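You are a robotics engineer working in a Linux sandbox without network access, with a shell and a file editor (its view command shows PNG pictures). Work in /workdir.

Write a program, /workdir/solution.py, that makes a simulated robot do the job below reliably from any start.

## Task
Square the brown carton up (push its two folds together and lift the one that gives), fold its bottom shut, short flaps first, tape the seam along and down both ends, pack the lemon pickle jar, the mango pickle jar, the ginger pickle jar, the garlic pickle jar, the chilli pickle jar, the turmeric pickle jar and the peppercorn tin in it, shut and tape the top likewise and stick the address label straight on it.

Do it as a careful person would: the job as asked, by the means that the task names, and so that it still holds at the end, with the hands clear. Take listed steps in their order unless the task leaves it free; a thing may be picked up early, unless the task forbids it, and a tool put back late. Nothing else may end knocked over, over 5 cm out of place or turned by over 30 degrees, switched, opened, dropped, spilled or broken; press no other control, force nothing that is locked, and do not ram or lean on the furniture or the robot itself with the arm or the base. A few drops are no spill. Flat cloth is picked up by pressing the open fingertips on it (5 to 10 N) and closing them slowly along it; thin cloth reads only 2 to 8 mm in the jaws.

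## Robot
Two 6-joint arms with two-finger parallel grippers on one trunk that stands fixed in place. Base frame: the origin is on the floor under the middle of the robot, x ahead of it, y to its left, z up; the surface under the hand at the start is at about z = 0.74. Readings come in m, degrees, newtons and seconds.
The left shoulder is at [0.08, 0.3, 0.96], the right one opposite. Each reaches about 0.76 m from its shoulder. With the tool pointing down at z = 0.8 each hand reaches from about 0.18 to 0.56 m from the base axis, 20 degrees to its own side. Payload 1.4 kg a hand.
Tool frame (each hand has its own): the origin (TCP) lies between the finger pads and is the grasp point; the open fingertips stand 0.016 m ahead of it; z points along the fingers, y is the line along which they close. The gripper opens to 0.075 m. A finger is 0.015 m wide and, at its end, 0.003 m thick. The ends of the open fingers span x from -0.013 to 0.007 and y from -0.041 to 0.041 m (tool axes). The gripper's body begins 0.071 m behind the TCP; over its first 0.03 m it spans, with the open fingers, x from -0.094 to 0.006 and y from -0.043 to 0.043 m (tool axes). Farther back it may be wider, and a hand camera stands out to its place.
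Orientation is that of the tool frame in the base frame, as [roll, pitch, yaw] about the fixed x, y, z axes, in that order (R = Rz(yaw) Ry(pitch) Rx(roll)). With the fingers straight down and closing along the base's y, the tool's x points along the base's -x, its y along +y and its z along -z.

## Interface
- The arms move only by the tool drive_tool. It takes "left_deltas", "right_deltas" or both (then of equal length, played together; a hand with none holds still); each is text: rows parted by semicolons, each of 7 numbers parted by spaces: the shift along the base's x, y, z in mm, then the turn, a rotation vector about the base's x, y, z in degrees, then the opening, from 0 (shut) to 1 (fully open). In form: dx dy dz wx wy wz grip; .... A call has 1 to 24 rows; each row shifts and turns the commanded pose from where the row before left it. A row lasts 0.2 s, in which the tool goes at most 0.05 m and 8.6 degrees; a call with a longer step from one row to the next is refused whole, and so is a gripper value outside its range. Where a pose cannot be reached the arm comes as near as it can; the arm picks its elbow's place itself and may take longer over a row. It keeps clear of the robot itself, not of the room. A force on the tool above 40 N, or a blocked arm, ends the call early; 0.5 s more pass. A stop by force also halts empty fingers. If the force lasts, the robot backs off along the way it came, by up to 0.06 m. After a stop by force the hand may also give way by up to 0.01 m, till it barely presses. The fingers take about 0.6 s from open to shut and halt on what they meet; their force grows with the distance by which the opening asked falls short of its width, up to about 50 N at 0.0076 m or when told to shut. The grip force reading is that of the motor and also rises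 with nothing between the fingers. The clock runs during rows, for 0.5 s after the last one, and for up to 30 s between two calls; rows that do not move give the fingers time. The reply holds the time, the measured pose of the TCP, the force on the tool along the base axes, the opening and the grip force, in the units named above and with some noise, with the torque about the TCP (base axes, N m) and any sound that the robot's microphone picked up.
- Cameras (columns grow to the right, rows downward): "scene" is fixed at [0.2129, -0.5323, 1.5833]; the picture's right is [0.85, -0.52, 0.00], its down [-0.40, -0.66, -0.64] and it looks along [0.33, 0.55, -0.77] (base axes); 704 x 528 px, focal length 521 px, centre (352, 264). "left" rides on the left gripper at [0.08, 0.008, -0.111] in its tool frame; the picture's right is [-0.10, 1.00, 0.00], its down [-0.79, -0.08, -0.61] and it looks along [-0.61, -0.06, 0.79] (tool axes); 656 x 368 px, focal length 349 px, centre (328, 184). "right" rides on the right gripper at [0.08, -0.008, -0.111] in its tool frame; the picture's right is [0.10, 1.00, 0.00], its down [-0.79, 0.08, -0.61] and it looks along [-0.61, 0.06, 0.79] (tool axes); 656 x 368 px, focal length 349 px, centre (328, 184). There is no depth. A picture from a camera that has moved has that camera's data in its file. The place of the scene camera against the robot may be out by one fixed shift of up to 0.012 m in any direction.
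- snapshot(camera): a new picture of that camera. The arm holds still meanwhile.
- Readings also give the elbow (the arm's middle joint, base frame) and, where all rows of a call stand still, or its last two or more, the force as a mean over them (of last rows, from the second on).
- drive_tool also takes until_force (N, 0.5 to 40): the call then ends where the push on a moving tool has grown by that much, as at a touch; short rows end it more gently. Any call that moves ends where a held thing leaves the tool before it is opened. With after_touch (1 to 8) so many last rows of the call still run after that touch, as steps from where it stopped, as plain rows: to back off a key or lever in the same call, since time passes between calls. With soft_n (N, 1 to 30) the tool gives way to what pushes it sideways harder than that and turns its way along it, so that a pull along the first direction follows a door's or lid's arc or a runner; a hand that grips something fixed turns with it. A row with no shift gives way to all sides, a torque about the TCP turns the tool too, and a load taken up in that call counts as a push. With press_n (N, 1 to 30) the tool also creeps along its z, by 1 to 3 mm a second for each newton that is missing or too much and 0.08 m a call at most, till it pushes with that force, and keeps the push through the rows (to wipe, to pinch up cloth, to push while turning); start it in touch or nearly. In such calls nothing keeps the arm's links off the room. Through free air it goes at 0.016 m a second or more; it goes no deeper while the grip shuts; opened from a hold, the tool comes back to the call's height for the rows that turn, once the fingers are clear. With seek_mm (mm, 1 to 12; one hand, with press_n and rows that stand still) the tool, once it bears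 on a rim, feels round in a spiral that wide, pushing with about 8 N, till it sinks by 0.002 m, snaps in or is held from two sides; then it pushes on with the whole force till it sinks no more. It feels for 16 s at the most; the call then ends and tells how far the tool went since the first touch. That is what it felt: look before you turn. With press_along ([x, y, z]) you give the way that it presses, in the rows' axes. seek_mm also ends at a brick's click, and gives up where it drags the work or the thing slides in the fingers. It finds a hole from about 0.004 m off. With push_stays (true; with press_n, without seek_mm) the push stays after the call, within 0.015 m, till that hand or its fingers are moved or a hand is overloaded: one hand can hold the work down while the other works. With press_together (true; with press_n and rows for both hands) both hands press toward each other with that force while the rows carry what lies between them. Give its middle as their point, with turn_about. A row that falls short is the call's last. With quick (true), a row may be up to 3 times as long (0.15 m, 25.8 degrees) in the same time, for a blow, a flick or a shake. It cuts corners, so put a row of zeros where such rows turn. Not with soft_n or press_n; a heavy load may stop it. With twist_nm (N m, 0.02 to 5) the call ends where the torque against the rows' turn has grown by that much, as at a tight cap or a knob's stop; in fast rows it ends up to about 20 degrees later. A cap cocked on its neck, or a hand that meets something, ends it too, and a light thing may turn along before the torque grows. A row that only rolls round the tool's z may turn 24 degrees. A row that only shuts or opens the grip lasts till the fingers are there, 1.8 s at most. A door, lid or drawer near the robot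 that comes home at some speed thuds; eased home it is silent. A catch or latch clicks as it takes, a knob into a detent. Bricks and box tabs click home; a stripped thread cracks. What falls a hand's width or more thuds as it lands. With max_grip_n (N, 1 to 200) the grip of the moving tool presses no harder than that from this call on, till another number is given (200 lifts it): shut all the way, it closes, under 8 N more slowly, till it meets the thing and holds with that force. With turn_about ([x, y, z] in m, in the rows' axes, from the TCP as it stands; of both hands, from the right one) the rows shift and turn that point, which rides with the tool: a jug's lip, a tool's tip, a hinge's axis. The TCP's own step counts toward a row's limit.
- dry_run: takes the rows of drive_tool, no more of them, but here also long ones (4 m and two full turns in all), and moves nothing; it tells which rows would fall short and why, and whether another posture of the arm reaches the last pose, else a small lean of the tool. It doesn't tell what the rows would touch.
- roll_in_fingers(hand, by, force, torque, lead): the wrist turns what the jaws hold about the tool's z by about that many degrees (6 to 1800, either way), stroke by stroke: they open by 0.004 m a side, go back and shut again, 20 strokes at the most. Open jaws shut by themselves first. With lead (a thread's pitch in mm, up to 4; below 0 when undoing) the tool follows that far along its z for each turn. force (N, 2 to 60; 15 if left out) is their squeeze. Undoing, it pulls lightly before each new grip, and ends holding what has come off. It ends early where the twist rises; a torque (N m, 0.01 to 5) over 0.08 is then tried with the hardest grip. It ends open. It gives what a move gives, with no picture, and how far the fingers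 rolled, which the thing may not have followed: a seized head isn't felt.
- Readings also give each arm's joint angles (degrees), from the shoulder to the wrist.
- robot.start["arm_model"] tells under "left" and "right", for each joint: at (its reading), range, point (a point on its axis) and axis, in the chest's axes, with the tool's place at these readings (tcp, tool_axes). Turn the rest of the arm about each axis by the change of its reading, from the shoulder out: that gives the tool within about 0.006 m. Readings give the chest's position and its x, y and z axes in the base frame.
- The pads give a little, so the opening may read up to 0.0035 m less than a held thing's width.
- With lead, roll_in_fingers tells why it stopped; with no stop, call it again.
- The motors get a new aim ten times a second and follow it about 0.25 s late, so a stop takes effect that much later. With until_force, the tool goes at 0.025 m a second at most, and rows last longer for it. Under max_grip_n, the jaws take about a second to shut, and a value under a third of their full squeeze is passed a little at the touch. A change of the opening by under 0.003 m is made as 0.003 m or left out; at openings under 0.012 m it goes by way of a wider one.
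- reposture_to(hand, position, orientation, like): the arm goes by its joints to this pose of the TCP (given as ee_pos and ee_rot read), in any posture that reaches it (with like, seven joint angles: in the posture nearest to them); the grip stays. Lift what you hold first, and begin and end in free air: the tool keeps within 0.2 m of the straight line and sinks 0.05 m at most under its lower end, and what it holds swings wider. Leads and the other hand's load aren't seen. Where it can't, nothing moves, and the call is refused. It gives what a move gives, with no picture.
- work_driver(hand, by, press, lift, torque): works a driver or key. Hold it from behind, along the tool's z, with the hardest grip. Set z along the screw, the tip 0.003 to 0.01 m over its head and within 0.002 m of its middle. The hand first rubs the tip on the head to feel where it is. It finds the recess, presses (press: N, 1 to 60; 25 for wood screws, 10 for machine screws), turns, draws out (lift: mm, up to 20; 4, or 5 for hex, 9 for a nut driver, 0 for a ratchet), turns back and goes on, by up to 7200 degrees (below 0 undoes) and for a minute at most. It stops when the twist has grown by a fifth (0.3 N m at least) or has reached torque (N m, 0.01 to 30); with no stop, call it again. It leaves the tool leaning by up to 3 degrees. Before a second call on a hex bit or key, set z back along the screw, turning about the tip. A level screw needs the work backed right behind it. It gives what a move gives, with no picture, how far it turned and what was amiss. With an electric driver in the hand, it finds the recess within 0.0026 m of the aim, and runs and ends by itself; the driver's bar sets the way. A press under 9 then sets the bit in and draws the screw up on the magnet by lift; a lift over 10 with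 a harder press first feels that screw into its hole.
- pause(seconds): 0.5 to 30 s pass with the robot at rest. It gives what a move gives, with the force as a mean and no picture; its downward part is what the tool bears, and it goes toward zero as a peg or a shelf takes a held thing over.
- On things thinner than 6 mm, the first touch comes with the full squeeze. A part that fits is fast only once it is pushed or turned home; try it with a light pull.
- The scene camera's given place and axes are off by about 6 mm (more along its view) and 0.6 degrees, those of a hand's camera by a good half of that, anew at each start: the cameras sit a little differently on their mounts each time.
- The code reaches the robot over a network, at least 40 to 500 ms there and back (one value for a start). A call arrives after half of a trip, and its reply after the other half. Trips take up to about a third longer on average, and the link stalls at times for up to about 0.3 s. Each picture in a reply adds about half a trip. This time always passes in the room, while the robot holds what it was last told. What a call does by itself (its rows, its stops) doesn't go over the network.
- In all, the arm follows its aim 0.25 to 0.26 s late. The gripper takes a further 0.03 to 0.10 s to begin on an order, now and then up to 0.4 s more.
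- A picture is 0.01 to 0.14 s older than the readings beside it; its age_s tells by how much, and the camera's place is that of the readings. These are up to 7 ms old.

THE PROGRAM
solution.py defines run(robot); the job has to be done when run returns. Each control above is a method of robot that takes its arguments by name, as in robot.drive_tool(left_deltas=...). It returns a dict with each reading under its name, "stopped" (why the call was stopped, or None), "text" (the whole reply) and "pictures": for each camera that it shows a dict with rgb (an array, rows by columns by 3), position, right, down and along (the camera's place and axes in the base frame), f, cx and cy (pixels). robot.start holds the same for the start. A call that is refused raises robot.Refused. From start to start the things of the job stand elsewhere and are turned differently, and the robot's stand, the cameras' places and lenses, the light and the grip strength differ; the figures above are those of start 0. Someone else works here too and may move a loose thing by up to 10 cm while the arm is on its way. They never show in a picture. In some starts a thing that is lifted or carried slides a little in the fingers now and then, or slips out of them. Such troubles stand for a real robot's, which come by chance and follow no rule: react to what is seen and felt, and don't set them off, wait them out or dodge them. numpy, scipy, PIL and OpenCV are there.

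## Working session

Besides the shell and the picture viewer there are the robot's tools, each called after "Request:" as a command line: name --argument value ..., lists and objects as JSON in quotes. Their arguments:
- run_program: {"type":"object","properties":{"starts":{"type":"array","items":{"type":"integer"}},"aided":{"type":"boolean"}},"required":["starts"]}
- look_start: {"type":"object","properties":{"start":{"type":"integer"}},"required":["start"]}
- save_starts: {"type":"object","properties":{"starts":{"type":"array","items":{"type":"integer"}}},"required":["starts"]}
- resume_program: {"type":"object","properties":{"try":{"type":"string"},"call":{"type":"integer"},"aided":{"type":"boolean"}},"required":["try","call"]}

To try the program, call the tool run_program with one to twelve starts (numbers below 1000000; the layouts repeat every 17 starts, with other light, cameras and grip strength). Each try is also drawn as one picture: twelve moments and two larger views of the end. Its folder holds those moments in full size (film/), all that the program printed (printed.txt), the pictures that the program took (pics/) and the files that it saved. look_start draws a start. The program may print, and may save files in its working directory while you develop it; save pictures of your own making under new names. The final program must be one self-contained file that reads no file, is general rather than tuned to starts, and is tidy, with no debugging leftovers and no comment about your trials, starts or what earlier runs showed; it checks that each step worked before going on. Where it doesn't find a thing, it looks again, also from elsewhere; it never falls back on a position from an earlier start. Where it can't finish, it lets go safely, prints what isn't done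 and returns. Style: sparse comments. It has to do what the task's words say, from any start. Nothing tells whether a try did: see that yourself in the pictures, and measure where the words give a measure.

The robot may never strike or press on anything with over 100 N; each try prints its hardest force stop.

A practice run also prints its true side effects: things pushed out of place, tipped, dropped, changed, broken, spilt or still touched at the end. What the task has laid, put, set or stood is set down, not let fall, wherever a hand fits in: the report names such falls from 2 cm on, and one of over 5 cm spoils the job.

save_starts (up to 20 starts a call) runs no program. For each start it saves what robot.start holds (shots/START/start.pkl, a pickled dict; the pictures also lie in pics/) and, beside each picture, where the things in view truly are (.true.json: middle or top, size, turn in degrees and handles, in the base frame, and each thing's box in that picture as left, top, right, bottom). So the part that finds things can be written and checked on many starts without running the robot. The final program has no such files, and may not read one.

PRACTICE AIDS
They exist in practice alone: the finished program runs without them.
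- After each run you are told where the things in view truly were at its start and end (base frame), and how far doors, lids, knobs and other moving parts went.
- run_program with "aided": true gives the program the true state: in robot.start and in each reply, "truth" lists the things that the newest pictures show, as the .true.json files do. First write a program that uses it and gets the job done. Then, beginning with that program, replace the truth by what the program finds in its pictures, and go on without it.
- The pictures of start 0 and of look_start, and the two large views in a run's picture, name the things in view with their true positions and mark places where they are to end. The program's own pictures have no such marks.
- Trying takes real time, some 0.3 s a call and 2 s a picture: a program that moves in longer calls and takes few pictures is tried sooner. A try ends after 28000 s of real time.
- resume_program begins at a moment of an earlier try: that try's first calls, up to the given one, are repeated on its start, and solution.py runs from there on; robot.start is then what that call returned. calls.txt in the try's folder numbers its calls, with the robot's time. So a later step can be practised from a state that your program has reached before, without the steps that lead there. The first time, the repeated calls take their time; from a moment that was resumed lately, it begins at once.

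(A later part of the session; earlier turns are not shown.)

```bash
cd /workdir; cat dev/job.py | sed -n 420,773p
```

```text
        for a, b in ((20, 12), (45, 30), (75, 50), (101, 70), (101, 78), (101, 80)):
            self.go({L: self.on_flap(L, near, a, 0.06 - 0.0001 * a, force=4), R: self.on_flap(R, far, b, 0.069, force=4, tip=pad).shifted(bias)}, speed=0.08)
            bias += 0.6 * (self.on_flap(R, far, b, 0.069, tip=pad).p - self.pose[R].p) * vec(1, 1, 0)
        self.go({R: [self.on_flap(R, far, 93, 0.069, force=4, tip=pad).shifted(0.7 * bias),
                     self.on_flap(R, far, 100, 0.069, force=10, tip=pad).shifted(0.5 * bias)]}, speed=0.08, rest=1)
        self.go({L: [self.on_flap(L, near, 80, 0.05, 0.01), self.on_flap(L, near, 60, 0.04, 0.04)]}, speed=0.1)
        self.report('pressed')
        self.carton = self.carton.folded(90, 90, *self.carton.angles[2:])
        self.guesses.append(self.carton)
        self.roll_in(-Y)
        self.go({R: self.pose[R].shifted(0.08 * Z - 0.02 * self.pose[R].r[:, 2])}, speed=0.12)
        self.crease(-Y)
        self.fold_long()

    def stand_on_end(self):
        """A finger pad of each hand pinches the long walls at one upper corner and lifts it till the carton stands on its other end."""
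        box, goal = self.carton.frame, self.carton.moved(TURNING).frame
        axes, pads = {L: (112, 60, 270), R: (-84, 60, 90)}, {L: vec(-0.003, 0.0375, 0.016), R: vec(-0.003, -0.0375, 0.016)}
        bias = {h: 0.008 * Z for h in axes}

        def hands(t, x, z, off=0.0, push=12.0):
            at, poses = box.toward(goal, t), {}
            for h, (toward, lean, spin) in axes.items():
                point = at @ vec(x, -SIDE[h] * (HALF_W + off), z)
                pose = eased(h, tip_pose(point, hand_axes(bearing(at.r[:, 0]) + toward, lean, spin), pads[h]), 8, pads[h])
                poses[h] = loaded(h, pose, SIDE[h] * push * at.r[:, 1], point).shifted(bias[h])
            return poses

        self.travel(hands(0, 0.072, -0.034, 0.03, 0), grip={L: 1, R: 1})
        for h in axes:
            miss = box @ vec(0.072, 0, -0.034) - self.pose[h] @ pads[h]
            bias[h] = bias[h] + 0.7 * box.r @ (box.r.T @ miss * vec(1, 0, 1))
        self.go(hands(0, 0.072, -0.034, push=0), speed=0.08)
        self.go(hands(0, 0.072, -0.034), speed=0.08)
        self.guesses.append(Carton(ON_END, TURNING))
        for step in ((0.2, 0.07, -0.005), (0.6, 0.04, 0.035), (1, 0, 0.072), (1, -0.015, 0.04), (1, -0.022, 0.005)):
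            self.go(hands(*step), speed=0.08)
        self.go(hands(1, -0.022, 0.008, 0.03, 0), speed=0.08)
        rim = sum(self.pose[h] @ pads[h] for h in axes) / 2 + (WALL - 0.034) * goal.r[:, 0]
        self.carton = Carton(ON_END, (*rim[:2], TURNING[2]))
        self.go({h: self.aim[h].shifted(-0.03 * self.aim[h].r[:, 2]) for h in axes})
        self.watch(self.carton)

    def set_upright(self):
        """The right hand takes the near long flap of the carton that stands on its end, and turns the opening up."""
        rim, goal = self.carton.frame, Carton(UPRIGHT, TURNING)

        def hold(skew, along):
            return tip_pose(vec(along, HALF_W - 0.002, FLAP - 0.022), tool_axes(rot(Y, -skew) @ -Z, -X))

        def turned(t, lift):
            r = rot(Z, self.carton.place[2] * (1 - t) + 108 * t) @ rot(Y, 90 * (1 - t))
            middle = (rim @ (-Z * WALL / 2)) * (1 - t) + vec(0.45, -0.03, 0) * t
            return Pose((middle - r @ Z * WALL / 2) * vec(1, 1, 0) + Z * (TABLE + HALF_L * math.cos(t * math.pi / 2) + lift), r) @ Pose(WALL * Z)

        grip = hold(42, -0.035)
        self.travel({R: (rim @ grip).shifted(0.04 * rim.r[:, 2] + 0.032 * Z)}, grip={R: 0.9})
        self.go({R: (rim @ grip).shifted(0.008 * Z)}, speed=0.08)
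        self.pinch(R)
        self.guesses += [goal, goal.moved((0.45, -0.03, 108))]
        self.go({R: [turned(t, 0.014) @ grip for t in np.linspace(0, 1, 7)] + [turned(1, 0.003) @ grip]}, speed=0.1, turn=25)
        self.jaws(R, 0.3)
        self.go({R: turned(1, 0.006) @ hold(0, -0.02)})
        self.jaws(R, 0)
        self.go({R: goal.frame.shifted(0.004 * Z) @ hold(0, -0.02)}, speed=0.08, turn=25, rest=1)
        self.jaws(R, 0.5)
        self.go({R: self.aim[R].shifted(0.05 * Z)})
        self.carton = goal
        self.watch()

    def turn_over(self):
        if self.carton.stance == BOTTOM_UP:
            self.stand_on_end()
        if self.carton.stance == ON_END:
            self.set_upright()
        if self.carton.stance != UPRIGHT:
            raise Trouble('the carton has not turned over')

    def pack(self):
        self.tidy()
        self.shift(PACKING)
        for name, slot in zip(GOODS, SLOTS):
            if name not in self.packed:
                before = self.carton
                self.stow(name, *slot)
                self.watch()
                if self.carton.near(before.place, 0.012, 5):
                    self.carton = before


def tipping(tube, goal, skew):
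    """The left tool's poses that come up to the lying tube (x along its axis) and stand it on its far end."""
    hinge = vec(-WALL / 2, 0.03, HALF_W - 0.002)
    flat = Pose(hinge - 0.058 * X, tool_axes(heading(-skew), heading(90 - skew)))
    bent, grip = flat.turned(rot(Y, 22), hinge), flat.turned(rot(Y, 22))
    path = [tube @ grip.shifted(vec(-0.046, -0.05, 0.024)), tube @ grip.shifted(0.003 * Z)]
    for t in np.linspace(0, 1, 10):
        a = math.radians(90 * t)
        height = TABLE + (FLAP + WALL / 2) * math.sin(a) + HALF_W * math.cos(a) + (0.012 if t else 0)
        yaw = bearing(tube.r[:, 0]) * (1 - t) + (bearing(goal.r[:, 0]) - 90) * t
        carton = Pose(tube.toward(goal, t).p * vec(1, 1, 0) + height * Z, rot(Z, yaw) @ rot(Y, 90 * t))
        path.append(carton @ bent)
    return path + [carton.shifted(-0.014 * Z) @ pose for pose in (bent, flat)]


def ease_of(hand, poses, blocks=()):
    """How well a hand gets through these poses: 1 or more is with room to spare, 0 just not."""
    balls = np.vstack([hand_balls(pose, 0.05) for pose in poses])
    return min(min(ik(hand, pose)[1] for pose in poses) / 8, clearance(balls[:, :3], balls[:, 3], [TRUNK, *blocks]) / 0.02)


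class Job(Folding):
    """Taping and labelling, and getting out of trouble."""

    undo = gun_home = None

    def take_gun(self, grip):
        for _ in range(3):
            before = self.gun
            self.travel({R: (before @ grip).shifted(0.075 * Z)}, grip={R: 1}, rest=1)
            self.find_gun([self.look(R), self.look('scene')], before)
            if np.linalg.norm(self.gun.p - before.p) < 0.02 and angle_between(self.gun.r, before.r) < 10:
                bias = self.settle(R, (self.gun @ grip).shifted(0.04 * Z), 1) * vec(1, 1, 0)
                self.go({R: (self.gun @ grip).shifted(bias)}, speed=0.1, rest=2)
                self.jaws(R, 0)
                self.report('handle', self.width[R])
                if not 0.017 < self.width[R] < 0.027:
                    raise Trouble('the handle of the tape gun is not in the jaws')
                return
        raise Trouble('the tape gun does not stay in its place')

    def lay_gun(self, gun, grip):
        self.undo = None
        self.go({R: (gun @ grip).shifted(0.03 * Z)}, speed=0.12)
        self.go({R: (gun @ grip).shifted(0.005 * Z)}, speed=0.05, rest=2)
        self.jaws(R, 0.7)
        self.gun, self.held = gun, {}
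        self.go({R: (gun @ grip).shifted(0.08 * Z)})

    def move_gun(self, goal):
        for _ in range(3):
            self.take_gun(TURN_GRIP)
            self.gun_home = self.gun_home or self.gun
            self.go({R: (self.gun @ TURN_GRIP).shifted(0.03 * Z)}, speed=0.12)
            self.lay_gun(goal, TURN_GRIP)
            self.find_gun([self.look(R), self.look('scene')], goal)
            if np.linalg.norm(self.gun.p - goal.p) < 0.025 and angle_between(self.gun.r, goal.r) < 12:
                return
        raise Trouble('the tape gun does not come to lie right')

    def ready_gun(self):
        """Turns the gun on the table till the wrist can take it the way it is held for taping."""
        if not self.gun:
            self.find_gun([self.look('scene')])
        if ik(R, self.gun @ TAPE_GRIP)[1] < 6:
            home = (self.gun_home or self.gun).p
            point = home + vec(0.03, np.clip(-0.47 - home[1], -0.08, -0.04), 0)
            self.move_gun(level(*point, bearing(point - foot(R)) + 80))

    def return_gun(self):
        self.move_gun(self.gun_home)

    def hold_seam(self):
        """The left hand's open fingertips press both long flaps down near their near end."""
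        hold = tip_pose(self.carton.frame @ vec(0.075, 0, 0.002), down(self.carton.place[2] + 180, 30))
        self.travel({L: hold.shifted(0.08 * Z)}, grip={L: 1})
        hold = hold.shifted((self.aim[L].p - self.pose[L].p) * vec(1, 1, 0))
        self.go({L: [hold.shifted(0.035 * Z), loaded(L, hold.shifted(0.015 * Z), -8 * Z), loaded(L, hold, -18 * Z)]}, speed=0.05, rest=2)
        self.go({L: self.aim[L]}, grip={L: 0.6}, rest=2)
        self.report('hold', self.tip(L))
        if self.tip(L)[2] > self.carton.frame.p[2] + 0.018:
            raise Trouble('the long flaps do not go down')

    def roll_tape(self):
        """Rolls up the far end wall, along the seam and down the near one, finding each edge by how the roller gives."""
        box, seam, bias = self.carton.frame, self.carton.place[2], np.zeros(3)

        def roll(x, z, tilt, push=(0, 0, 0), free=(0, 0.4, 0), speed=0.05):
            self.go({R: gun_command(gun_at(box @ (vec(x, 0, z) + bias), seam, tilt), box.r @ vec(*push))}, speed=speed, turn=25)
            at = box.inv() @ (self.pose[R] @ HOLD.inv() @ ROLLER)
            bias[:] = np.clip(bias + free * (vec(x, 0, z) - at), -0.02, 0.02)
            self.report('roll', x, z, at)
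            return at

        at = roll(-0.17, -0.04, 3, speed=0.1)
        for x in np.arange(-0.16, -0.08, 0.01):
            last, at = at, roll(x, -0.05, 3, free=(0, 0.4, 0.4))
            if x - at[0] > 0.012 and at[0] - last[0] < 0.004:
                break
        wall = roll(at[0], -0.035, 3, (5, 0, 0), (0, 0.4, 0.3))[0]
        for z in np.arange(-0.015, 0.04, 0.008):
            at = roll(wall, z, 3, (4 if z < 0 else 3, 0, 0), (0, 0.4, 0.3))
            if 'rip' not in self.heard:
                roll(wall - 0.03, z, 3)
                raise Trouble('the tape does not catch on the carton')
            if at[0] > wall + 0.016:
                break
        else:
            at = roll(wall + 0.03, 0.03, 3)
        bias[2] = 0
        top = roll(max(at[0], wall + 0.028), 0.01, 0, (0, 0, -4))[2] - 0.004
        roll(-0.05, top, -10, (0, 0, -5))
        self.report('view')
        side = tip_pose(box @ vec(0.07, -0.058, 0.004), hand_axes(seam + 137, 72, 5))
        self.go({L: self.pose[L].shifted(0.03 * Z)}, speed=0.15)
        self.go({L: side.shifted(0.03 * Z)}, grip={L: 0})
        self.go({L: loaded(L, side, -18 * Z)}, speed=0.08)
        for x, tilt in ((-0.01, -22), (0.03, -34), (0.065, -44), (0.09, -52)):
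            at = roll(x, top, tilt, (0, 0, -5))
        top = at[2]
        for x in max(at[0], 0.085) + np.arange(0.008, 0.085, 0.008):
            at = roll(x, top, -55, (2, 0, -5))
            if at[2] < top - 0.008:
                break
        for k in range(5):
            at = roll(at[0] + 0.004 * k + 0.002, top - 0.028, -57, (0, 0, -1))
            if at[2] < top - 0.02:
                break
        wall = roll(at[0] - 0.012, top - 0.026, -58, (-5, 0, 0))[0]
        roll(wall, top - 0.026, -58, (-6, 0, 0))
        roll(wall, top - 0.068, -58, (-6, 0, -2))
        roll(wall, top - 0.068, -34, (-5, 0, 0))
        roll(wall + 0.028, top - 0.063, -35)
        self.go({L: self.pose[L].shifted(vec(0, 0.08, 0.05))})
        roll(wall + 0.028, 0.06, -25, speed=0.1)
        roll(0, 0.08, -25, speed=0.15)

    def tape(self):
        self.ready_gun()
        self.take_gun(TAPE_GRIP)
        rest, self.gun, self.held[R] = self.gun, None, CARRIED_GUN

        def put_back(grip=TAPE_GRIP):
            self.travel({R: (rest @ grip).shifted(0.16 * Z)})
            self.lay_gun(rest, grip)

        self.undo = put_back
        self.go({R: (rest @ TAPE_GRIP).shifted(0.16 * Z)}, speed=0.1)
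        self.travel({R: gun_command(gun_at(self.carton.frame @ vec(-0.18, 0, -0.01), self.carton.place[2], 3))}, rest=1)
        seat = self.seat_of_gun()
        if np.linalg.norm(seat.p - TAPE_GRIP.p) > 0.013:
            self.undo = lambda: put_back(seat)
            raise Trouble('the tape gun has slid in the jaws')
        self.hold_seam()
        self.heard = ''
        self.roll_tape()
        self.carton = self.carton.folded(90, 90, 90, 90)
        self.guesses.append(self.carton)
        put_back()
        self.watch()
        if 'snap' not in self.heard or min(self.carton.angles[2:]) < 75:
            raise Trouble('the tape does not hold the seam')

    def carry_label(self):
        """Peels the label off by its free end, and lays it on the carton from its other end on."""
        def axes(toward, dip):
            return hand_axes(toward, 90 - dip, -90)

        box, seam = self.carton.frame, self.carton.place[2]
        self.travel({R: viewing(R, self.label.p + vec(-0.24, 0, 0.22), self.label.p + 0.04 * Y, Y)}, grip={R: 0}, rest=1)
        self.find_label([self.look(R), self.look('scene')])
        way = self.label.r[:, 0]
        grips = [tip_pose(self.label @ (-0.039 * X), axes(bearing(way), dip)) for dip in (28, 36, 44)]
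        peel = [-0.035 * way, 0 * way, -0.065 * way + 0.0225 * Z, -0.13 * way + 0.045 * Z]
        grip = max(grips, key=lambda grip: min(room_for(R, [grip.shifted(step) for step in peel], self.carton.blocks, 0.0375), 0.03))
        self.travel({R: grip.shifted(peel[0] + 0.02 * Z)}, grip={R: 0.5})
        grip = grip.shifted(self.settle(R, grip.shifted(peel[0])))
        self.go({R: grip}, speed=0.05, rest=1)
        self.jaws(R, 0)
        self.go({R: grip.shifted(peel[-1])}, speed=0.05)
        self.go({R: self.aim[R].shifted(0.06 * Z)})
        self.report('label up')
        self.held[R] = np.array([[0, y, z, 0.04] for y in (-0.01, 0.01) for z in (0.04, 0.09)])

        def over(x, z):
            return tip_pose(box @ vec(x, 0.034, z), axes(seam + 180, 20))

        self.travel({R: over(0.05, 0.09)})
        bias = self.settle(R, over(0.038, 0.075))
        self.go({R: [over(x, z).shifted(bias) for x, z in ((0.038, 0.055), (0.046, 0.04), (0.052, 0.025), (0.056, 0.008))]}, speed=0.04)
        self.go({R: over(0.056, 0.014).shifted(bias)}, grip={R: 0.2}, speed=0.03, rest=3)
        self.held = {}
        self.go({R: [over(0.125, 0.014).shifted(bias), over(0.125, 0.08)]}, speed=0.05)
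        self.report('label down')

    def stick_label(self):
        self.guesses = []
        if not self.label_on_carton():
            self.carry_label()
        self.stuck = self.label_on_carton()
        if not self.stuck:
            raise Trouble('the label is not on the carton')

    def press_label(self):
        """Dabs the label all over with both open fingertips; a stroke would drag the carton."""
        def dab(x, y, z, force=0.0):
            return loaded(R, eased(R, tip_pose(self.stuck @ vec(x, y, z), down(self.carton.place[2] - 90, 15))), -force * Z)

        self.travel({R: dab(0, 0, 0.04)}, grip={R: 1})
        for grip, shifts in ((1, (-0.01, 0.01)), (0.25, (0,))):
            dabs = [dab(x, y, z, force) for x in shifts for y in (0, 0.028, -0.028) for z, force in ((0.016, 0), (0, 6), (0, 6), (0.016, 0))]
            self.go({R: dabs + [dab(0, 0, 0.04)]}, grip={R: grip}, speed=0.07)
        label = self.label_on_carton()
        if label is None or abs(wrap(bearing(label.r[:, 0]) - self.carton.place[2], 180)) > 10:
            raise Trouble('the label does not lie straight on the carton')

    def recover(self):
        """Sets down what is held, lets go and draws both hands clear."""
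        self.go({h: self.pose[h] for h in (L, R)}, rest=2)
        held = [h for h in (L, R) if self.undo and self.width[h] > 0.015 and not self.grip[h]]
        self.go({h: self.aim[h] for h in (L, R)}, grip={h: np.clip(self.width[h] / 0.075 + 0.15, 0.4, 1) for h in (L, R) if h not in held})
        self.go({h: self.aim[h].shifted(max(0.0, min(0.08, 1.05 - self.aim[h].p[2])) * Z - 0.03 * self.aim[h].r[:, 2]) for h in (L, R)}, speed=0.1)
        for h in (L, R):
            self.place(h, self.aim[h])
        if held:
            self.undo()
        self.undo, self.held = None, {}
        if self.guesses:
            self.watch()

    def survives(self, action):
        try:
            action(self)
            return True
        except (Trouble, self.robot.Refused) as trouble:
            print('Trouble:', trouble)
            return False

    def attempt(self, step):
        for _ in range(5):
            if self.survives(step):
                return True
            self.survives(Job.recover)
        return False

    def let_go(self):
        self.survives(lambda job: job.travel(WATCH))


STEPS = [('look the table over', Job.survey), ('square the carton up', Job.square), ('stand it bottom up', Job.stand_up),
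         ('lay the tape gun ready', Job.ready_gun), ('fold the short bottom flaps', Job.fold_short), ('fold the long bottom flaps', Job.fold_long),
         ('tape the bottom', Job.tape), ('turn the carton over', Job.turn_over), ('pack the goods', Job.pack), ('fold the top', Job.fold_top),
         ('tape the top', Job.tape), ('put the tape gun back', Job.return_gun), ('stick the label on', Job.stick_label),
         ('press the label down', Job.press_label)]


def run(robot):
    job = Job(robot)
    for k, (_, step) in enumerate(STEPS):
        if not job.attempt(step):
            job.let_go()
            print('Not done: %s.' % ', '.join(what for what, _ in STEPS[k:]))
            return
    print('Done: the carton is packed, taped and labelled.')
```

```bash
cd /workdir; cat dev/eyes.py
```

```text
from sight import *
from box import *
from gun import *
from jars import *

TIN = 'peppercorn tin'
GOODS = ['lemon pickle jar', 'mango pickle jar', 'ginger pickle jar', 'garlic pickle jar', 'chilli pickle jar', 'turmeric pickle jar', TIN]
TOPS = dict({name: TABLE + 0.07 for name in GOODS}, **{TIN: TABLE + 0.052, 'reel': TABLE + 0.056})
LID_R = 0.0226
# Half the height, the radius, the lid's radius and the height of the lid's lower edge over the middle.
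SIZES = dict({name: (0.035, 0.025, LID_R, 0.021) for name in GOODS}, **{TIN: (0.026, 0.021, 0.0205, 0.009)})
# Hue, strength and purity of the coloured lids, as `lid_name` measures them.
LID_COLOURS = {GOODS[0]: (64, 0.2, 1.1), GOODS[1]: (133, -0.9, 0.7), GOODS[2]: (18, -1.1, 0.48), GOODS[4]: (1, 0.1, 1.15), GOODS[5]: (15.5, 0.25, 1.05)}
# Tool positions and `hand_axes` from which the two cameras see the whole table with the wrists turned many ways.
SURVEY = {L: [((0.35, 0.15, 1.05), (15, 30, -60)), ((0.45, 0.2, 0.95), (-90, 45, 180)), ((0.35, 0.15, 1.1), (-60, 45, -75)),
              ((0.3, 0.1, 1.05), (15, 45, 165)), ((0.4, 0.35, 1.0), (60, 15, 105))],
          R: [((0.4, 0.0, 0.95), (105, 30, 150)), ((0.3, -0.15, 1.05), (15, 30, 75)), ((0.4, -0.35, 0.95), (45, 45, 150)),
              ((0.5, -0.3, 1.05), (-30, 30, -60)), ((0.5, -0.35, 1.0), (-60, 30, -165))]}
WATCH = {L: Pose((0.25, 0.3, 1.1), hand_axes(0, 45, 45)), R: Pose((0.4, -0.4, 1.1), hand_axes(30, 45, -45))}


def lid_name(radius, colour, grey):
    """Tells the goods apart by the lid's colour against the table's; a sheen leaves the hue of linear light as it is."""
    light = np.exp(2.2 * (colour - grey))
    chroma = light[:2] - light[1:]
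    purity = np.linalg.norm(colour[:2] - colour[1:])
    if purity < 0.13:
        return GOODS[3] if min((colour.mean() - grey + 0.05) / 0.2, 0.6) + (radius - 0.0216) / 0.001 > 0 else TIN
    features = vec(bearing(chroma), math.log(np.linalg.norm(chroma)), purity)
    miss = {name: np.linalg.norm((features - own) / (5, 0.6, 0.3)) for name, own in LID_COLOURS.items()}
    name = min(miss, key=miss.get)
    return name if miss[name] < 3.6 else None


def lids(view, area=(0.15, 0.8, -0.2, 0.58)):
    """The lids in a picture, as (name, pixel)."""
    grey = view.table_colour()
    grey = 5.0 if grey is None else grey.mean()
    found = [(lid_name(radius, colour, grey), share, middle) for share, middle, radius, colour in discs(view, TOPS[GOODS[0]], LID_R, area)]
    return [(name, view.project(middle)) for name, share, middle in found if name and (name != TIN or share > 0.9)] + tins(view, area)


def tins(view, area):
    """The tin's lid mirrors the room, so it is found by the blue band under it."""
    count, blobs, sizes, middles = cv2.connectedComponentsWithStats((view.blue * view.usable > 0.5).astype(np.uint8))
    for k in sorted(range(1, count), key=lambda k: -sizes[k, cv2.CC_STAT_AREA])[:4]:
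        front = view.on_plane(middles[k], TABLE + 0.02)
        toward = bearing(view.pose.p - front)
        arc = np.array([[0.021 * heading(toward + a) + z * Z for z in (0.004, 0.035)] for a in range(-80, 81, 20)])

        def band(v):
            return np.hstack([arc[1:], arc[:-1]]) + vec(*v, TABLE)

        if sizes[k, cv2.CC_STAT_AREA] > 60 and area[0] < front[0] < area[1] and area[2] < front[1] < area[3]:
            v = cover([view], 'blue', band, [(front - 0.015 * heading(toward))[:2]], (0.004, 0.004), 1, 1)[1]
            blob, model = blobs == k, silhouette(view, band(v)) > 0
            if (blob & model).sum() > 0.5 * (blob | model).sum():
                return [(TIN, view.project(vec(*v, TOPS[TIN])))]
    return []


def lid_near(view, name, top):
    """The middle of a lid that a close picture shows about where it is expected."""
    radius = SIZES[name][2]
    rims = [rim_of(view, top + d, radius) for d in [0 * X] + [0.009 * heading(a) for a in range(0, 360, 60)]]
    rims = [rim for rim in rims if rim[0] > 0.5 and 0.88 < rim[2] / radius < 1.12]
    return max(rims, key=lambda rim: rim[0])[1] if rims else None


def reels(view, area=(0.3, 0.7, -0.62, -0.15)):
    """The red middle of the tape gun's reel, where a picture shows it."""
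    return [('reel', view.project(middle)) for _, middle, _, colour in discs(view, TOPS['reel'], REEL_R, area, 0.45)
            if colour[0] - colour[1] > 0.55 and colour[1] - colour[2] < 0.3]


def left_edge(views):
    """Where the table ends, at the dark gap before the side wall."""
    grid, falls, count = plane(0.3, 0.6, 0.4, 0.64, TABLE, 0.002), 0, 30
    for view in views:
        uv = view.project(grid)
        light, usable = sample(view.log, uv).mean(2), sample(view.usable, uv) > 0.99
        both = usable[:, :-4] & usable[:, 4:]
        falls, count = falls + (np.clip(light[:, :-4] - light[:, 4:], -0.1, 0.1) * both).sum(0), count + both.sum(0)
    return grid[0, 2 + np.argmax(falls / count), 1]


def arm_error(hand, v):
    """An arm's error from that of its joints and of its tool's place in the middle of its reach."""
    q = ik(hand, Pose((0.35, 0.2 * SIDE[hand], 0.9), down()), AS_READ)[0]
    return np.r_[v[:6], v[6:9] + fk(hand, q, AS_READ).p - fk(hand, q, np.r_[v[:6], 0, 0, 0, 0]).p, 1]


def calibrate(views):
    """Finds the errors of both arms and all cameras, the lids and the flat carton so that all pictures agree."""
    sightings = [(view, name, uv) for view in views for name, uv in lids(view) + reels(view)]
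    names = sorted({name for _, name, _ in sightings})
    places = []
    for name in names:
        points = np.array([view.on_plane(uv, TOPS[name]) for view, other, uv in sightings if other == name])
        places += list(points[np.minimum(np.linalg.norm(points[:, None] - points, axis=2), 0.06).sum(1).argmin(), :2])
    arm = np.r_[0.45, 0.5, 0.7, 2, 1.5, 2.7, [0.003] * 3, [0.0015] * 3, [0.005] * 3]
    spread = np.r_[arm, arm, [0.012] * 3, [0.008] * 3, 0.3, 0.3, 100, [0.3] * len(places)]
    start = np.r_[np.zeros(36), 0.42, 0.02, 95, places]

    def apply(v):
        errors = {L: arm_error(L, v), R: arm_error(R, v[15:])}
        lenses = {L: v[9:15], R: v[24:30], 'scene': v[30:36]}
        for view in views:
            view.correct(errors.get(view.name), lenses[view.name])
        return errors, lenses, {name: vec(*v[39 + 2 * k:41 + 2 * k], TOPS[name]) for k, name in enumerate(names)}

    def flat(v):
        return Carton(LYING, v, [2]).quads

    def misfit(scaled, matches, soft):
        v = start + scaled * spread
        spots = apply(v)[2]
        quads = flat(v[36:39])
        misses = np.concatenate([view.project(spots[name]) - uv for view, name, uv in sightings] + [0.45 * match(quads) for match in matches])
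        return np.r_[misses / (1 + (misses / soft) ** 2) ** 0.4, scaled]

    scaled = np.zeros(len(start))
    for reach, soft in ((0, 30), (0, 5), (12, 3), (5, 2)):
        v = start + scaled * spread
        apply(v)
        if reach == 12:
            v[36:39] = cover(views, 'tan', flat, [v[36:39]], (0.03, 0.03, 10), (1, 1, 300), 4)[1]
        matches = [outline_match(view, flat(v[36:39]), reach) for view in views] if reach else []
        scaled = least_squares(misfit, (v - start) / spread, args=(matches, soft), method='lm', ftol=1e-3, max_nfev=600).x
    errors, lenses, spots = apply(start + scaled * spread)
    misses = [(name, np.linalg.norm(view.project(spots[name]) - uv)) for view, name, uv in sightings]
    return errors, lenses, {name: spots[name] for name, miss in misses if miss < 4}, (start + scaled * spread)[36:39]


class Eyes(Rig):
    """What stands where on the table, as the three cameras show it."""

    def __init__(self, robot):
        super().__init__(robot)
        self.jars, self.packed, self.guesses, self.given_way = {}, [], [], collections.Counter()
        self.carton = self.gun = self.label = None
        self.fixtures = [(Pose((0.5, 0, TABLE)), vec(0.4, 1, 0.1)), board(0.6), beyond(0.45 * Y, Y)]

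    def furniture(self):
        blocks = self.fixtures + (self.carton.blocks if self.carton else [])
        return blocks + ([gun_block(self.gun)] if self.gun else []) + ([label_block(self.label)] if self.label else [])

    def obstacles(self):
        return self.furniture() + [jar_block(top) for top in self.jars.values()]

    def shoot(self, name):
        view = View(name, self.call('snapshot', camera=name)['pictures'][name], self.q.get(name), self.joints.get(name))
        if name in self.q:
            view.hide_fingers(self.width[name])
        return view

    def hide_arms(self, view):
        for hand in {L, R} - {view.name}:
            view.hide(self.body(hand, self.pose[hand]))
        return view

    def look(self, name):
        view = self.shoot(name)
        view.correct(ERROR.get(name), self.lenses[name])
        view.balance(self.casts[name])
        return self.hide_arms(view)

    def look_round(self, hand):
        """Views of a hand's half of the table from one place after another."""
        for point, axes in SURVEY[hand][::-1]:
            pose = Pose(vec(*point) + 0.03 * Z, hand_axes(*axes))
            if not self.carton or room_for(hand, [pose], [self.carton.bounds]) > 0.02:
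                self.travel({OTHER[hand]: WATCH[OTHER[hand]], hand: pose})
                yield [self.look(hand), self.look('scene')]

    def survey(self):
        views = []
        for hand in (L, R):
            self.place(hand, self.pose[hand])
        for pair in zip(SURVEY[L][::-1], SURVEY[R]):
            self.travel({h: Pose(point, hand_axes(*axes)) for h, (point, axes) in zip((L, R), pair)}, grip={L: 0, R: 0}, rest=1)
            views += [self.hide_arms(self.shoot(h)) for h in (L, R)]
        views.append(self.hide_arms(self.shoot('scene')))
        self.casts = {}
        for name in (L, R, 'scene'):
            colours = [view.table_colour() for view in views if view.name == name]
            self.casts[name] = np.median([c for c in colours if c is not None] or [np.full(3, 5.0)], 0)
        for view in views:
            view.balance(self.casts[view.name])
        errors, self.lenses, spots, place = calibrate(views)
        self.recalibrate(errors)
        self.jars = {name: spots[name] for name in GOODS if name in spots}
        self.carton = Carton(LYING, place, [2])
        if not self.fit_carton(views, [self.carton]):
            raise Trouble('the flat carton is not to be seen')
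        self.edge = left_edge(views)
        self.find_gun(views)
        self.find_label(views)
        for name in GOODS:
            if name not in self.jars:
                self.find_jar(name)
        self.fence()

    def fence(self):
        """Bounds the board, the side wall and the things beyond the tape gun by what was seen before them."""
        tops = list(self.jars.values())
        front = max([0.62] + [x + 0.04 for x, y, _ in tops if y < 0.2])
        left = min([0.24] + [y - 0.07 for x, y, _ in tops if y >= 0.2 and x + 0.04 > front])
        self.fixtures = [board(front, left), beyond((self.edge + 0.012) * Y, Y),
                         (Pose((0.5, self.gun.p[1] - 0.45, TABLE)), vec(0.4, 0.3, 0.16))]

    def note_lids(self, view, lost=None):
        """Returns the goods that a view shows on the table, and takes note of any that has been moved."""
        seen, strays = {}, {}
        for name, uv in lids(view)[::-1]:
            same = [other for other, top in self.jars.items() if view.miss(uv, top) < 0.018]
            if same:
                seen[same[0]] = view.on_plane(uv, TOPS[same[0]])
            elif name not in self.packed:
                strays[name] = view.on_plane(uv, TOPS[name])
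        for name, top in strays.items():
            if name not in seen and (name == lost or np.linalg.norm(top - self.jars.get(name, top)) < 0.125):
                self.jars[name] = seen[name] = top
        return seen

    def check_lid(self, hand, name):
        """Where the lid is that a hand has come over, or None if it is gone."""
        view = self.look(hand)
        near, seen = lid_near(view, name, self.jars[name]), self.note_lids(view).get(name)
        if near is not None and np.linalg.norm(near - self.jars[name]) < 0.02:
            return near
        return self.jars[name] if seen is None and name in self.note_lids(self.look('scene')) else seen

    def find_jar(self, name):
        """Looks round till two views agree on where one of the goods stands; if it has toppled, returns its frame."""
        views, tops = [], {}
        for pair in self.look_round(L):
            views[-1:] = pair
            for view in pair:
                top = self.note_lids(view, name).get(name)
                if top is not None:
                    tops[tuple(view.pose.p)] = top
                    if sum(np.linalg.norm(top - other) < 0.012 for other in tops.values()) > 1:
                        return None
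        for view in views:
            self.hide_goods(view, name)
            view.usable[cv2.dilate(silhouette(view, self.carton.quads), np.ones((7, 7))) > 0] = 0
        merit, frame = lying(views, SIZES[name], (0.2, 0.72, -0.12, self.edge))
        self.report('lying', name, merit, frame)
        if merit > (85 if tops else 60):
            return frame
        if not tops:
            raise Trouble('the %s is not to be seen' % name)

    def hide_goods(self, view, but=None):
        view.hide([(*(top - Z * low), 0.028) for name, top in self.jars.items() for low in (0.012, 0.045) if name != but])

    def find_gun(self, views, guess=None):
        for views in itertools.chain([views], self.look_round(R)):
            starts = [(*view.on_plane(uv, TOPS['reel'])[:2], yaw) for view in views for _, uv in reels(view) for yaw in range(-180, 180, 15)]
            starts += [(*(guess @ REEL)[:2], bearing(guess.r[:, 0]))] if guess else []
            if starts:
                _, v, share = cover(views, 'crimson', lambda v: gun_solids(gun_by_reel(*v)), starts, (0.008, 0.008, 4), (0.05, 0.05, 30), 1 + len(views) // 4)
                self.report('gun', v, share)
                if share > 0.7:
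                    self.gun = gun_by_reel(*v)
                    return
        raise Trouble('the tape gun is not to be seen')

    def seat_of_gun(self):
        """The right tool's pose in the frame of the gun that it holds."""
        def solids(v):
            return held_solids(self.pose[R] @ handle_grip(*v, X, 0.003).inv())

        starts = [(along, 20) for along in np.arange(-0.05, 0.07, 0.01)]
        along, slant = cover([self.look(R)], 'warm', solids, starts, (0.004, 3), (0.05, 20), 1)[1]
        self.report('seat', along, slant)
        return handle_grip(along + 0.008, slant, X, 0.008)

    def find_label(self, views):
        known = [(*self.label.p[:2], bearing(self.label.r[:, 0]))] if self.label else []
        grid = list(itertools.product(np.arange(0.58, 0.88, 0.025), np.arange(-0.52, -0.16, 0.025), (-25, 0, 25)))
        for views in itertools.chain([views], self.look_round(R)):
            views = [view for view in views if view.name != L]
            for view in views:
                view.hide(moved(self.gun, GUN_BALLS))
            v = known.pop() if known else cover(views, 'dark', feeder_solids, grid, (0.02, 0.02, 15), (1, 1, 300), 6, holes=1)[1]
            _, v, share = cover(views, 'dark', feeder_solids, [v], (0.005, 0.005, 4), (1, 1, 300), holes=1)
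            self.report('label', v, share)
            if share > 0.67 and v[0] > 0.57 and abs(v[2]) < 45:
                self.label = level(v[0], v[1], LABEL_Z, v[2])
                return
        raise Trouble('the address label is not to be seen')

    def label_on_carton(self):
        """The label's frame on the shut carton, or None if the top is bare."""
        def label(v):
            return self.carton.moved(v[:3]).frame @ level(v[3], v[4], 0.002, v[5])

        def solids(v):
            return [*self.carton.moved(v[:3]).quads, label(v) @ LABEL]

        self.travel(WATCH, grip={L: 0, R: 0}, rest=1)
        views = [self.look(name) for name in (L, R, 'scene')]
        _, place, bare = cover(views, 'tan', lambda v: self.carton.moved(v).quads, [self.carton.place], (0.01, 0.01, 5), (0.02, 0.02, 15))
        starts = [(*place, x, y, 0) for x in (-0.03, 0, 0.03) for y in (0, 0.034)]
        _, v, share = cover(views, 'tan', solids, starts, [0.006, 0.006, 3] * 2, [0.02, 0.02, 15] * 2, holes=1)
        self.report('stuck', v, bare, share)
        if share > bare + 0.04:
            return label(v)

    def fit_carton(self, views, guesses):
        """Takes over whichever guess at the carton can be brought to agree with the views best; the open tube may stand sheared."""
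        for view in views:
            self.hide_goods(view)
            view.hide(moved(self.gun, GUN_BALLS) if self.gun else [])
        fits = []
        for guess in guesses:
            def model(v):
                carton = Carton(guess.stance, v[:3], v[4:])
                return carton.frame @ (carton.frame.inv() @ carton.quads @ np.array([[1, 0.2 * v[3], 0], [0.8 * v[3], 1, 0], Z]))

            v, flaps, shear = np.r_[guess.place, 0, guess.angles], len(guess.angles), 0.15 * (guess.stance == BOTTOM_UP and guess.angles[0] < 65)
            spread = [0.02, 0.02, 15] + [1] * (1 + flaps)
            v = cover(views, 'tan', model, [v], [0.02, 0.02, 10] + [0] * (1 + flaps), spread, 4)[1]
            fits.append((*cover(views, 'tan', model, [v], [0.006, 0.006, 3, shear] + [24] * flaps, spread), guess.stance))
        _, v, share, stance = max(fits, key=lambda fit: fit[0])
        self.report('carton', np.r_[v[:3], v[4:], 57 * v[3]], share, stance)
        if share > 0.85:
            self.carton = Carton(stance, v[:3], v[4:])
            self.guesses = [self.carton]
        return share > 0.85

    def watch(self, *guesses):
        """Steps back and sees how the carton stands now; the guesses say what the last move may have made of it."""
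        self.guesses += guesses
        self.travel(WATCH, grip={L: 0, R: 0}, rest=1)
        views = [self.look(name) for name in (L, R, 'scene')]
        if self.fit_carton(views, self.guesses):
            return views
        for more in self.look_round(R):
            if self.fit_carton(views + more, [guess.moved(guess.place + 0.06 * heading(a)) for guess in self.guesses for a in (0, 90, 180, 270)]):
                return views
        raise Trouble('the carton does not stand as it should')

    def report(self, *what):
        pass
```

```bash
cd /workdir; cat dev/jars.py dev/shape.py; cat tmp/fake.py
```

```text
from box import *

# Places in the carton: along, across, how far along it is entered, the lean of the hand, and the side to which its camera points.
SLOTS = [(-0.081, 0, -0.069, 35, X), (0.081, 0, 0.069, 0, X), (-0.047, 0.051, -0.014, 0, Y), (-0.047, -0.051, -0.014, 0, -Y),
         (0.045, 0.051, 0.036, 0, Y), (0.045, -0.051, 0.036, 0, -Y), (0.002, 0, 0.002, 0, X)]
FLOOR = TABLE + 0.009
LEANS = (0, 14, 26, 36, 46, 54)


def jar_block(top):
    return Pose(top * vec(1, 1, 0.5) + Z * TABLE / 2), vec(0.022, 0.022, (top[2] - TABLE) / 2)


def jar_gap(balls, tops):
    """The least distance of balls from standing jars, each given by the middle of its lid."""
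    if not len(tops):
        return 1.0
    d = balls[:, None, :3] - np.asarray(tops)
    return (np.hypot(np.maximum(np.hypot(d[..., 0], d[..., 1]) - 0.025, 0), np.maximum(d[..., 2], 0)) - balls[:, 3:]).min()


def roominess(hand, poses, others, blocks, least=0.2, opening=0.072):
    """How well an open hand gets through these poses between the goods: 1 is with room to spare, 0 just not."""
    merit = min(min(ik(hand, pose)[1] for pose in poses) / 10, 1)
    if merit <= least:
        return -1.0
    balls = np.vstack([all_balls(hand, pose, opening) for pose in poses])
    return min(merit, min(jar_gap(balls, others), clearance(balls[:, :3], balls[:, 3], blocks + [TOP, TRUNK])) / 0.016)


def side_grips(leans):
    """Grips round the middle of a jar, in its frame, with the fingers leaning from its axis toward its x."""
    ways = itertools.product((0, 14, -14, 26, -26, 36, -36), leans, (0, 180))
    return [Pose(-(0.005 + 0.00015 * abs(roll)) * heading(roll), hand_axes(roll, lean, spin)) for roll, lean, spin in ways]


def jar_grip(hand, top, lean, deep, others, blocks):
    """The best way down to a standing jar at this lean: its merit and the poses to look from, pause at and grip in."""
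    best = -1.0, None
    for yaw in range(-105, 106, 15) if lean == 0 else range(-45, 46, 15):
        toward = bearing(top - foot(hand)) + yaw
        pose = Pose(top - Z * (deep + 0.0001 * lean), down(toward, lean))
        path = [Pose(pose.p + (0.035 + 0.0005 * lean) * Z - (0.01 + 0.001 * lean) * pose.r[:, 2], down(toward, 0.7 * lean)),
                pose.shifted(0.035 * Z - 0.01 * pose.r[:, 2]), pose]
        merit = roominess(hand, path[1:], others, blocks, max(best[0], 0.2)) - 0.0005 * abs(yaw)
        best = max(best, (merit, path), key=lambda way: way[0])
    return best
from kin import *
import functools
import heapq
import itertools

TRUNK = (Pose((0.045, 0, 0.86)), vec(0.115, 0.48, 0.03))
TOP = (Pose((0.5, 0, TABLE - 0.5)), vec(0.34, 1.0, 0.5))
NO_BALLS = np.zeros((0, 4))


@functools.lru_cache(None)
def tool_balls(opening):
    """Balls (x, y, z, radius) that cover the gripper and its camera, in the tool's frame."""
    balls = []
    for side in (-1, 1):
        for back, reach, rib in ((0.002, 0.008, 0.003), (0.015, 0.014, 0.005), (0.03, 0.023, 0.008), (0.045, 0.035, 0.012),
                                 (0.06, 0.052, 0.016), (0.078, 0.08, 0.02)):
            r = rib / 2 + 0.001
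            balls += [(x, side * (opening + rib) / 2, 0.016 - back, r) for x in np.linspace(0.007 - r, r - reach, 2 + int(reach / 0.02))]
    balls += [(x, y, -0.086, 0.016) for x in (-0.009, -0.044, -0.079) for y in (-0.03, 0, 0.03)]
    balls += [(-0.044, 0, z, 0.036) for z in (-0.11, -0.14, -0.166)]
    return np.array(balls + [(0.02, 0, -0.11, 0.008), (0.045, 0, -0.11, 0.008), (0.08, 0, -0.111, 0.02)])


def moved(pose, balls):
    return np.column_stack([pose @ balls[:, :3], balls[:, 3]])


def hand_balls(pose, opening):
    return moved(pose, tool_balls(round(opening, 3)))


def link_balls(points, axes):
    _, shoulder, elbow, pitch, wrist, _ = points
    knee = elbow + 0.06 * np.cross(rot(axes[2], FORE_TILT) @ unit(pitch - elbow), axes[2])
    balls = [(*(shoulder + (elbow - shoulder) * t), 0.045) for t in (0.3, 0.55, 0.8, 1.0)]
    balls += [(*(knee + (pitch - knee) * t), 0.04) for t in (0.15, 0.45, 0.75)]
    return np.array(balls + [(*pitch, 0.045), (*(pitch + wrist) / 2, 0.045), (*wrist, 0.045), (*(wrist + 0.06 * axes[4]), 0.04)])


def arm_balls(hand, pose):
    return link_balls(*chain(hand, ik(hand, pose)[0])[1:])


def all_balls(hand, pose, opening=0.0):
    return np.vstack([hand_balls(pose, opening), arm_balls(hand, pose)])


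def gap(a, b):
    return (np.linalg.norm(a[:, None, :3] - b[None, :, :3], axis=2) - a[:, None, 3] - b[None, :, 3]).min()


def clearances(points, radii, blocks):
    """The least distance of balls from each of the blocks, which are a frame and its half sizes."""
    origins, axes, halves = (np.array(part) for part in zip(*((f.p, f.r, half) for f, half in blocks)))
    d = np.abs(np.einsum('...nbi,bij->...nbj', points[..., None, :] - origins, axes)) - halves
    return (np.linalg.norm(np.maximum(d, 0), axis=-1) + np.minimum(d.max(-1), 0) - radii[:, None]).min(-2)


def clearance(points, radii, blocks):
    return clearances(points, radii, blocks).min(-1)


def room_for(hand, poses, blocks, opening=0.075):
    balls = np.vstack([all_balls(hand, pose, opening) for pose in poses])
    return clearance(balls[:, :3], balls[:, 3], blocks)


def beyond(point, normal):
    """The half space on the far side of an upright plane, as a block."""
    return Pose(point + normal, np.column_stack([normal, np.cross(Z, normal), Z])), vec(1, 2, 2)


def board(front, left=0.24):
    """The instruction board at the back of the table, as a block."""
    return Pose((front + 0.25, (left - 0.24) / 2, 0.9), rot(Y, 8)), vec(0.23, (left + 0.24) / 2, 0.18)


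def eased(hand, pose, margin=8.0, about=TIP):
    """The pose, turned about a point of the tool as little as keeps the joints off their limits and the camera off the trunk."""
    def lack(turned):
        q, least = ik(hand, turned)
        lens = np.maximum(np.abs(turned @ vec(0.08, 0, -0.111) - TRUNK[0].p) - TRUNK[1], 0)
        return np.maximum(margin - np.r_[q - Q_LOW, Q_HIGH - q, least, 600 * (np.linalg.norm(lens) - 0.036)], 0)

    def misfit(v):
        return np.r_[np.degrees(v), 8 * lack(pose.turned(rexp(v), pose @ about))]

    if not lack(pose).any():
        return pose
    return pose.turned(rexp(least_squares(misfit, np.zeros(3), x_scale=0.1, max_nfev=40).x), pose @ about)


def route(hand, start, goal, blocks, other, opening, held=NO_BALLS, spare=0.025):
    """Poses to swing through from start to goal, clear of the blocks and the other arm; None if there is no way."""
    carried = np.vstack([tool_balls(round(opening, 3)), held])
    weight = vec(1, 1, 0.7, 0.4, 0.35, 0.25)

    def room(q):
        pose, points, axes = chain(hand, q)
        arm = link_balls(points, axes)
        balls = np.vstack([moved(pose, carried), arm[4:]])
        arms = gap(np.vstack([balls, arm[:4]]), other) - 0.025, gap(balls[:len(carried)], arm[:3])
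        return np.r_[clearances(balls[:, :3], balls[:, 3], blocks + [TRUNK, TOP]), arms]

    ends = [ik(hand, pose)[0] for pose in (start, goal)]
    near = [np.minimum(free, np.clip(free.min(), 0.01, spare)) - 0.002 for free in map(room, ends)]
    if gap(moved(goal, carried), other) < 0:
        return None

    def fits(q):
        needed = np.minimum(*(least + 0.0008 * np.linalg.norm((q - end) * weight) for least, end in zip(near, ends)))
        return (room(q) > np.minimum(needed, spare)).all()

    def clear(a, b):
        ts = np.linspace(0, 1, 3 + int(np.linalg.norm((b - a) * weight) / 2.2))[1:-1]
        return all(fits(a + (b - a) * t) for t in ts[np.argsort(np.arange(len(ts)) * 0.618 % 1)])

    if clear(*ends):
        return [goal]
    nodes, random = list(ends), np.random.default_rng(0)
    for pose, q in zip((start, goal), ends):
        away = [d * way for d in (0.04, 0.09, 0.15) for way in (Z, -pose.r[:, 2], unit(Z - pose.r[:, 2] + 1e-6))]
        nodes += [ik(hand, pose.shifted(v))[0] for v in away] + [q - vec(0, d, 0, 0, 0, 0) for d in (12, 24, 36)]
    known = {}
    for batch in range(4):
        for _ in range(40 * batch):
            t = random.choice([0, random.random(), 1])
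            nodes.append(ends[0] + (ends[1] - ends[0]) * t + random.normal((0, -18, 0, 0, 0, 0), 15) * random.random() * 1.6)
        nodes = ends + [q for q in nodes[2:] if min((q - Q_LOW).min(), (Q_HIGH - q).min()) > 5 and fits(q)]
        length = np.linalg.norm((np.array(nodes)[:, None] - np.array(nodes)) * weight, axis=2) + 6
        queue, done = [(0.0, 0.0, [0])], set()
        while queue:
            _, cost, path = heapq.heappop(queue)
            i = path[-1]
            if i in done:
                continue
            if i:
                key = (tuple(nodes[path[-2]]), tuple(nodes[i]))
                if key not in known:
                    known[key] = clear(nodes[path[-2]], nodes[i])
                if not known[key]:
                    continue
            if i == 1:
                return [fk(hand, nodes[k]) for k in path[1:-1]] + [goal]
            done.add(i)
            for k in np.r_[1, np.argsort(length[i])[1:14]]:
                if k not in done:
                    heapq.heappush(queue, (cost + length[i, k] + length[k, 1], cost + length[i, k], path + [k]))
    return None
import sys,pickle,time,traceback; sys.path.insert(0,'/workdir/dev')
from job import *
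from layouts import layout
np.set_printoptions(precision=3,suppress=True,linewidth=170)
GUN={0:(.34,-.387),1:(.29,-.437),2:(.34,-.487),5:(.34,-.387),6:(.34,-.387),11:(.34,-.437),13:(.39,-.337),14:(.34,-.387),16:(.39,-.387),4:(.39,-.437),7:(.29,-.437),12:(.39,-.437),10:(.39,-.437),15:(.39,-.337),3:(.34,-.337)}
EDGE={11:0.482}
class Fake:
    class Refused(Exception): pass
    def __init__(s,start):
        st=pickle.load(open('/workdir/shots/%d/start.pkl'%start,'rb')); s.clock=0; s.low=99
        s.p={h:Pose(st[h+'_ee_pos'],Rotation.from_euler('xyz',st[h+'_ee_rot'],degrees=True).as_matrix()) for h in (L,R)}; s.w={L:.075,R:.075}; s.obj={L:0,R:0}; s.start=s.reply()
    def reply(s):
        d={'clock':s.clock,'stopped':None,'text':''}
        for h in (L,R):
            d[h+'_ee_pos']=s.p[h].p; d[h+'_ee_rot']=Rotation.from_matrix(s.p[h].r).as_euler('xyz',degrees=True); d[h+'_joint angles']=reading_from_joints(h,ik(h,s.p[h])[0]); d[h+'_width']=max(s.w[h],s.obj[h])
        return d
    def drive_tool(s,**a):
        rows={h:[np.array(r.split(),float) for r in a[h+'_deltas'].split(';')] for h in (L,R) if h+'_deltas' in a}
        for i in range(len(next(iter(rows.values())))):
            for h in rows:
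                r=rows[h][i]; s.p[h]=Pose(s.p[h].p+r[:3]/1000,rexp(np.radians(r[3:6]))@s.p[h].r); s.w[h]=r[6]*.075; s.low=min(s.low,ik(h,s.p[h])[1])
            s.clock+=.2
        s.clock+=.8
        return s.reply()
    def reposture_to(s,**a): return s.reply()
import job; job.lid_near=lambda v,n,t:t; _loaded=job.loaded
class Sim(Job):
    def __init__(s,start):
        super().__init__(Fake(start)); s.T=layout(start); s.n=start; s.moves=[]
    def survey(s):
        for pair in zip(SURVEY[L][::-1], SURVEY[R]):
            s.travel({h: Pose(point, hand_axes(*axes)) for h, (point, axes) in zip((L, R), pair)}, grip={L: 0, R: 0}, rest=1)
        T=s.T; EDGE.setdefault(s.n,max(0.47,max(T[n]['centre'][1] for n in GOODS)+0.04)); c=T.get('brown carton') or {'centre':[.43,-.02],'yaw':-85}
        s.carton=Carton(LYING,(*c['centre'][:2],c['yaw']+180),[2]); s.guesses=[s.carton]
        s.jars={n:vec(*T[n]['centre'][:2],TOPS[n]) for n in GOODS}; l=T['address label']
        s.edge=EDGE.get(s.n,0.47); s.label=level(*l['centre'][:2],LABEL_Z,l['yaw']+90); s.gun=level(*GUN.get(s.n,(.34,-.387)),.769,0); s.fence()
    def look(s,name): return None
    def check_lid(s,hand,name): return s.jars[name]
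    def seat_of_gun(s): return TAPE_GRIP
    def label_on_carton(s): s.travel(WATCH); s.nl=getattr(s,"nl",0)+1; return s.nl>1 and s.carton.frame@level(0,0.034,0.002,0)
    def note_lids(s,view,lost=None): return dict(s.jars)
    def find_gun(s,views,guess=None): pass
    def find_label(s,views): pass
    def fit_carton(s,views,guesses): s.guesses=[s.carton]; return True
    def report(s,*a): pass
    def take(s,hand,name,lean):
        s.robot.obj[hand]=.045; s.moves.append('%s%s%d'%(hand[0].upper()*(hand==R),name[:2],lean)); return super().take(hand,name,lean)
    def jaws(s,h,g,force=200):
        if g: s.robot.obj[h]=0
        elif force==200: s.robot.obj[h]=.021 if h==R else .003
        super().jaws(h,g,force)
    def square(s):
        job.loaded=lambda h,p,f,point=None: (_loaded(h,p,f), p)[1]
        d=np.linalg.norm
        class N:
            def __getattr__(s_,k): return getattr(np,k)
        try:
            s.sq=True; super().square()
        finally: job.loaded=_loaded; s.sq=False
    sq=False
    def tip(s,h): return super().tip(h)-(0.006*s.carton.frame.r[:,0] if s.sq else 0)
    def stand_up(s): s.robot.obj[L]=.003; super().stand_up()
    def ready_gun(s):
        super().ready_gun(); b=moved(s.gun,GUN_BALLS); s.moves.append("[gun %.0f]"%(1e3*clearance(b[:,:3],b[:,3],s.carton.blocks)))
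    def swing(s,targets,*a,**k):
        if R in targets and s.held.get(R) is CARRIED_GUN:
            qs=[ik(R,p)[0] for p in [s.aim[R]]+targets[R]]; lo=9
            for a_,b_ in zip(qs,qs[1:]):
                for t in np.linspace(0,1,25):
                    p=fk(R,a_+(b_-a_)*t); g=p@HOLD.inv(); p=p.shifted(p.p-gun_command(g).p); b=moved(p@HOLD.inv(),GUN_BALLS)
                    lo=min(lo,clearance(b[:,:3],b[:,3],s.carton.blocks+[label_block(s.label)]))
            s.moves.append('<%d:%.0f>'%(len(qs)-1,lo*1e3))
        super().swing(targets,*a,**k)
    def roll_tape(s): s.heard='rip snap'; super().roll_tape()
def go(n):
    s=Sim(n); t=time.time(); out=[]
    for what,step in STEPS:
        s.robot.low=99
        try: getattr(s,step.__name__)()
        except Trouble as e:
            tb=[f for f in traceback.extract_tb(e.__traceback__) if 'job.py' in f.filename]
            out.append('FAIL %s: %s %s'%(what,e,[f.lineno for f in tb])); break
        if s.robot.low<2: out.append('%s %.0f'%(step.__name__,s.robot.low))
    return '%d cpu %.0f robot %.0f %s | %s'%(n,time.time()-t,s.robot.clock,' '.join(s.moves),'; '.join(out))
if __name__=='__main__':
    from multiprocessing import Pool
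    with Pool(2) as p:
        for r in p.imap(go,[int(a) for a in sys.argv[1:]] or range(17)): print(r,flush=True)
```

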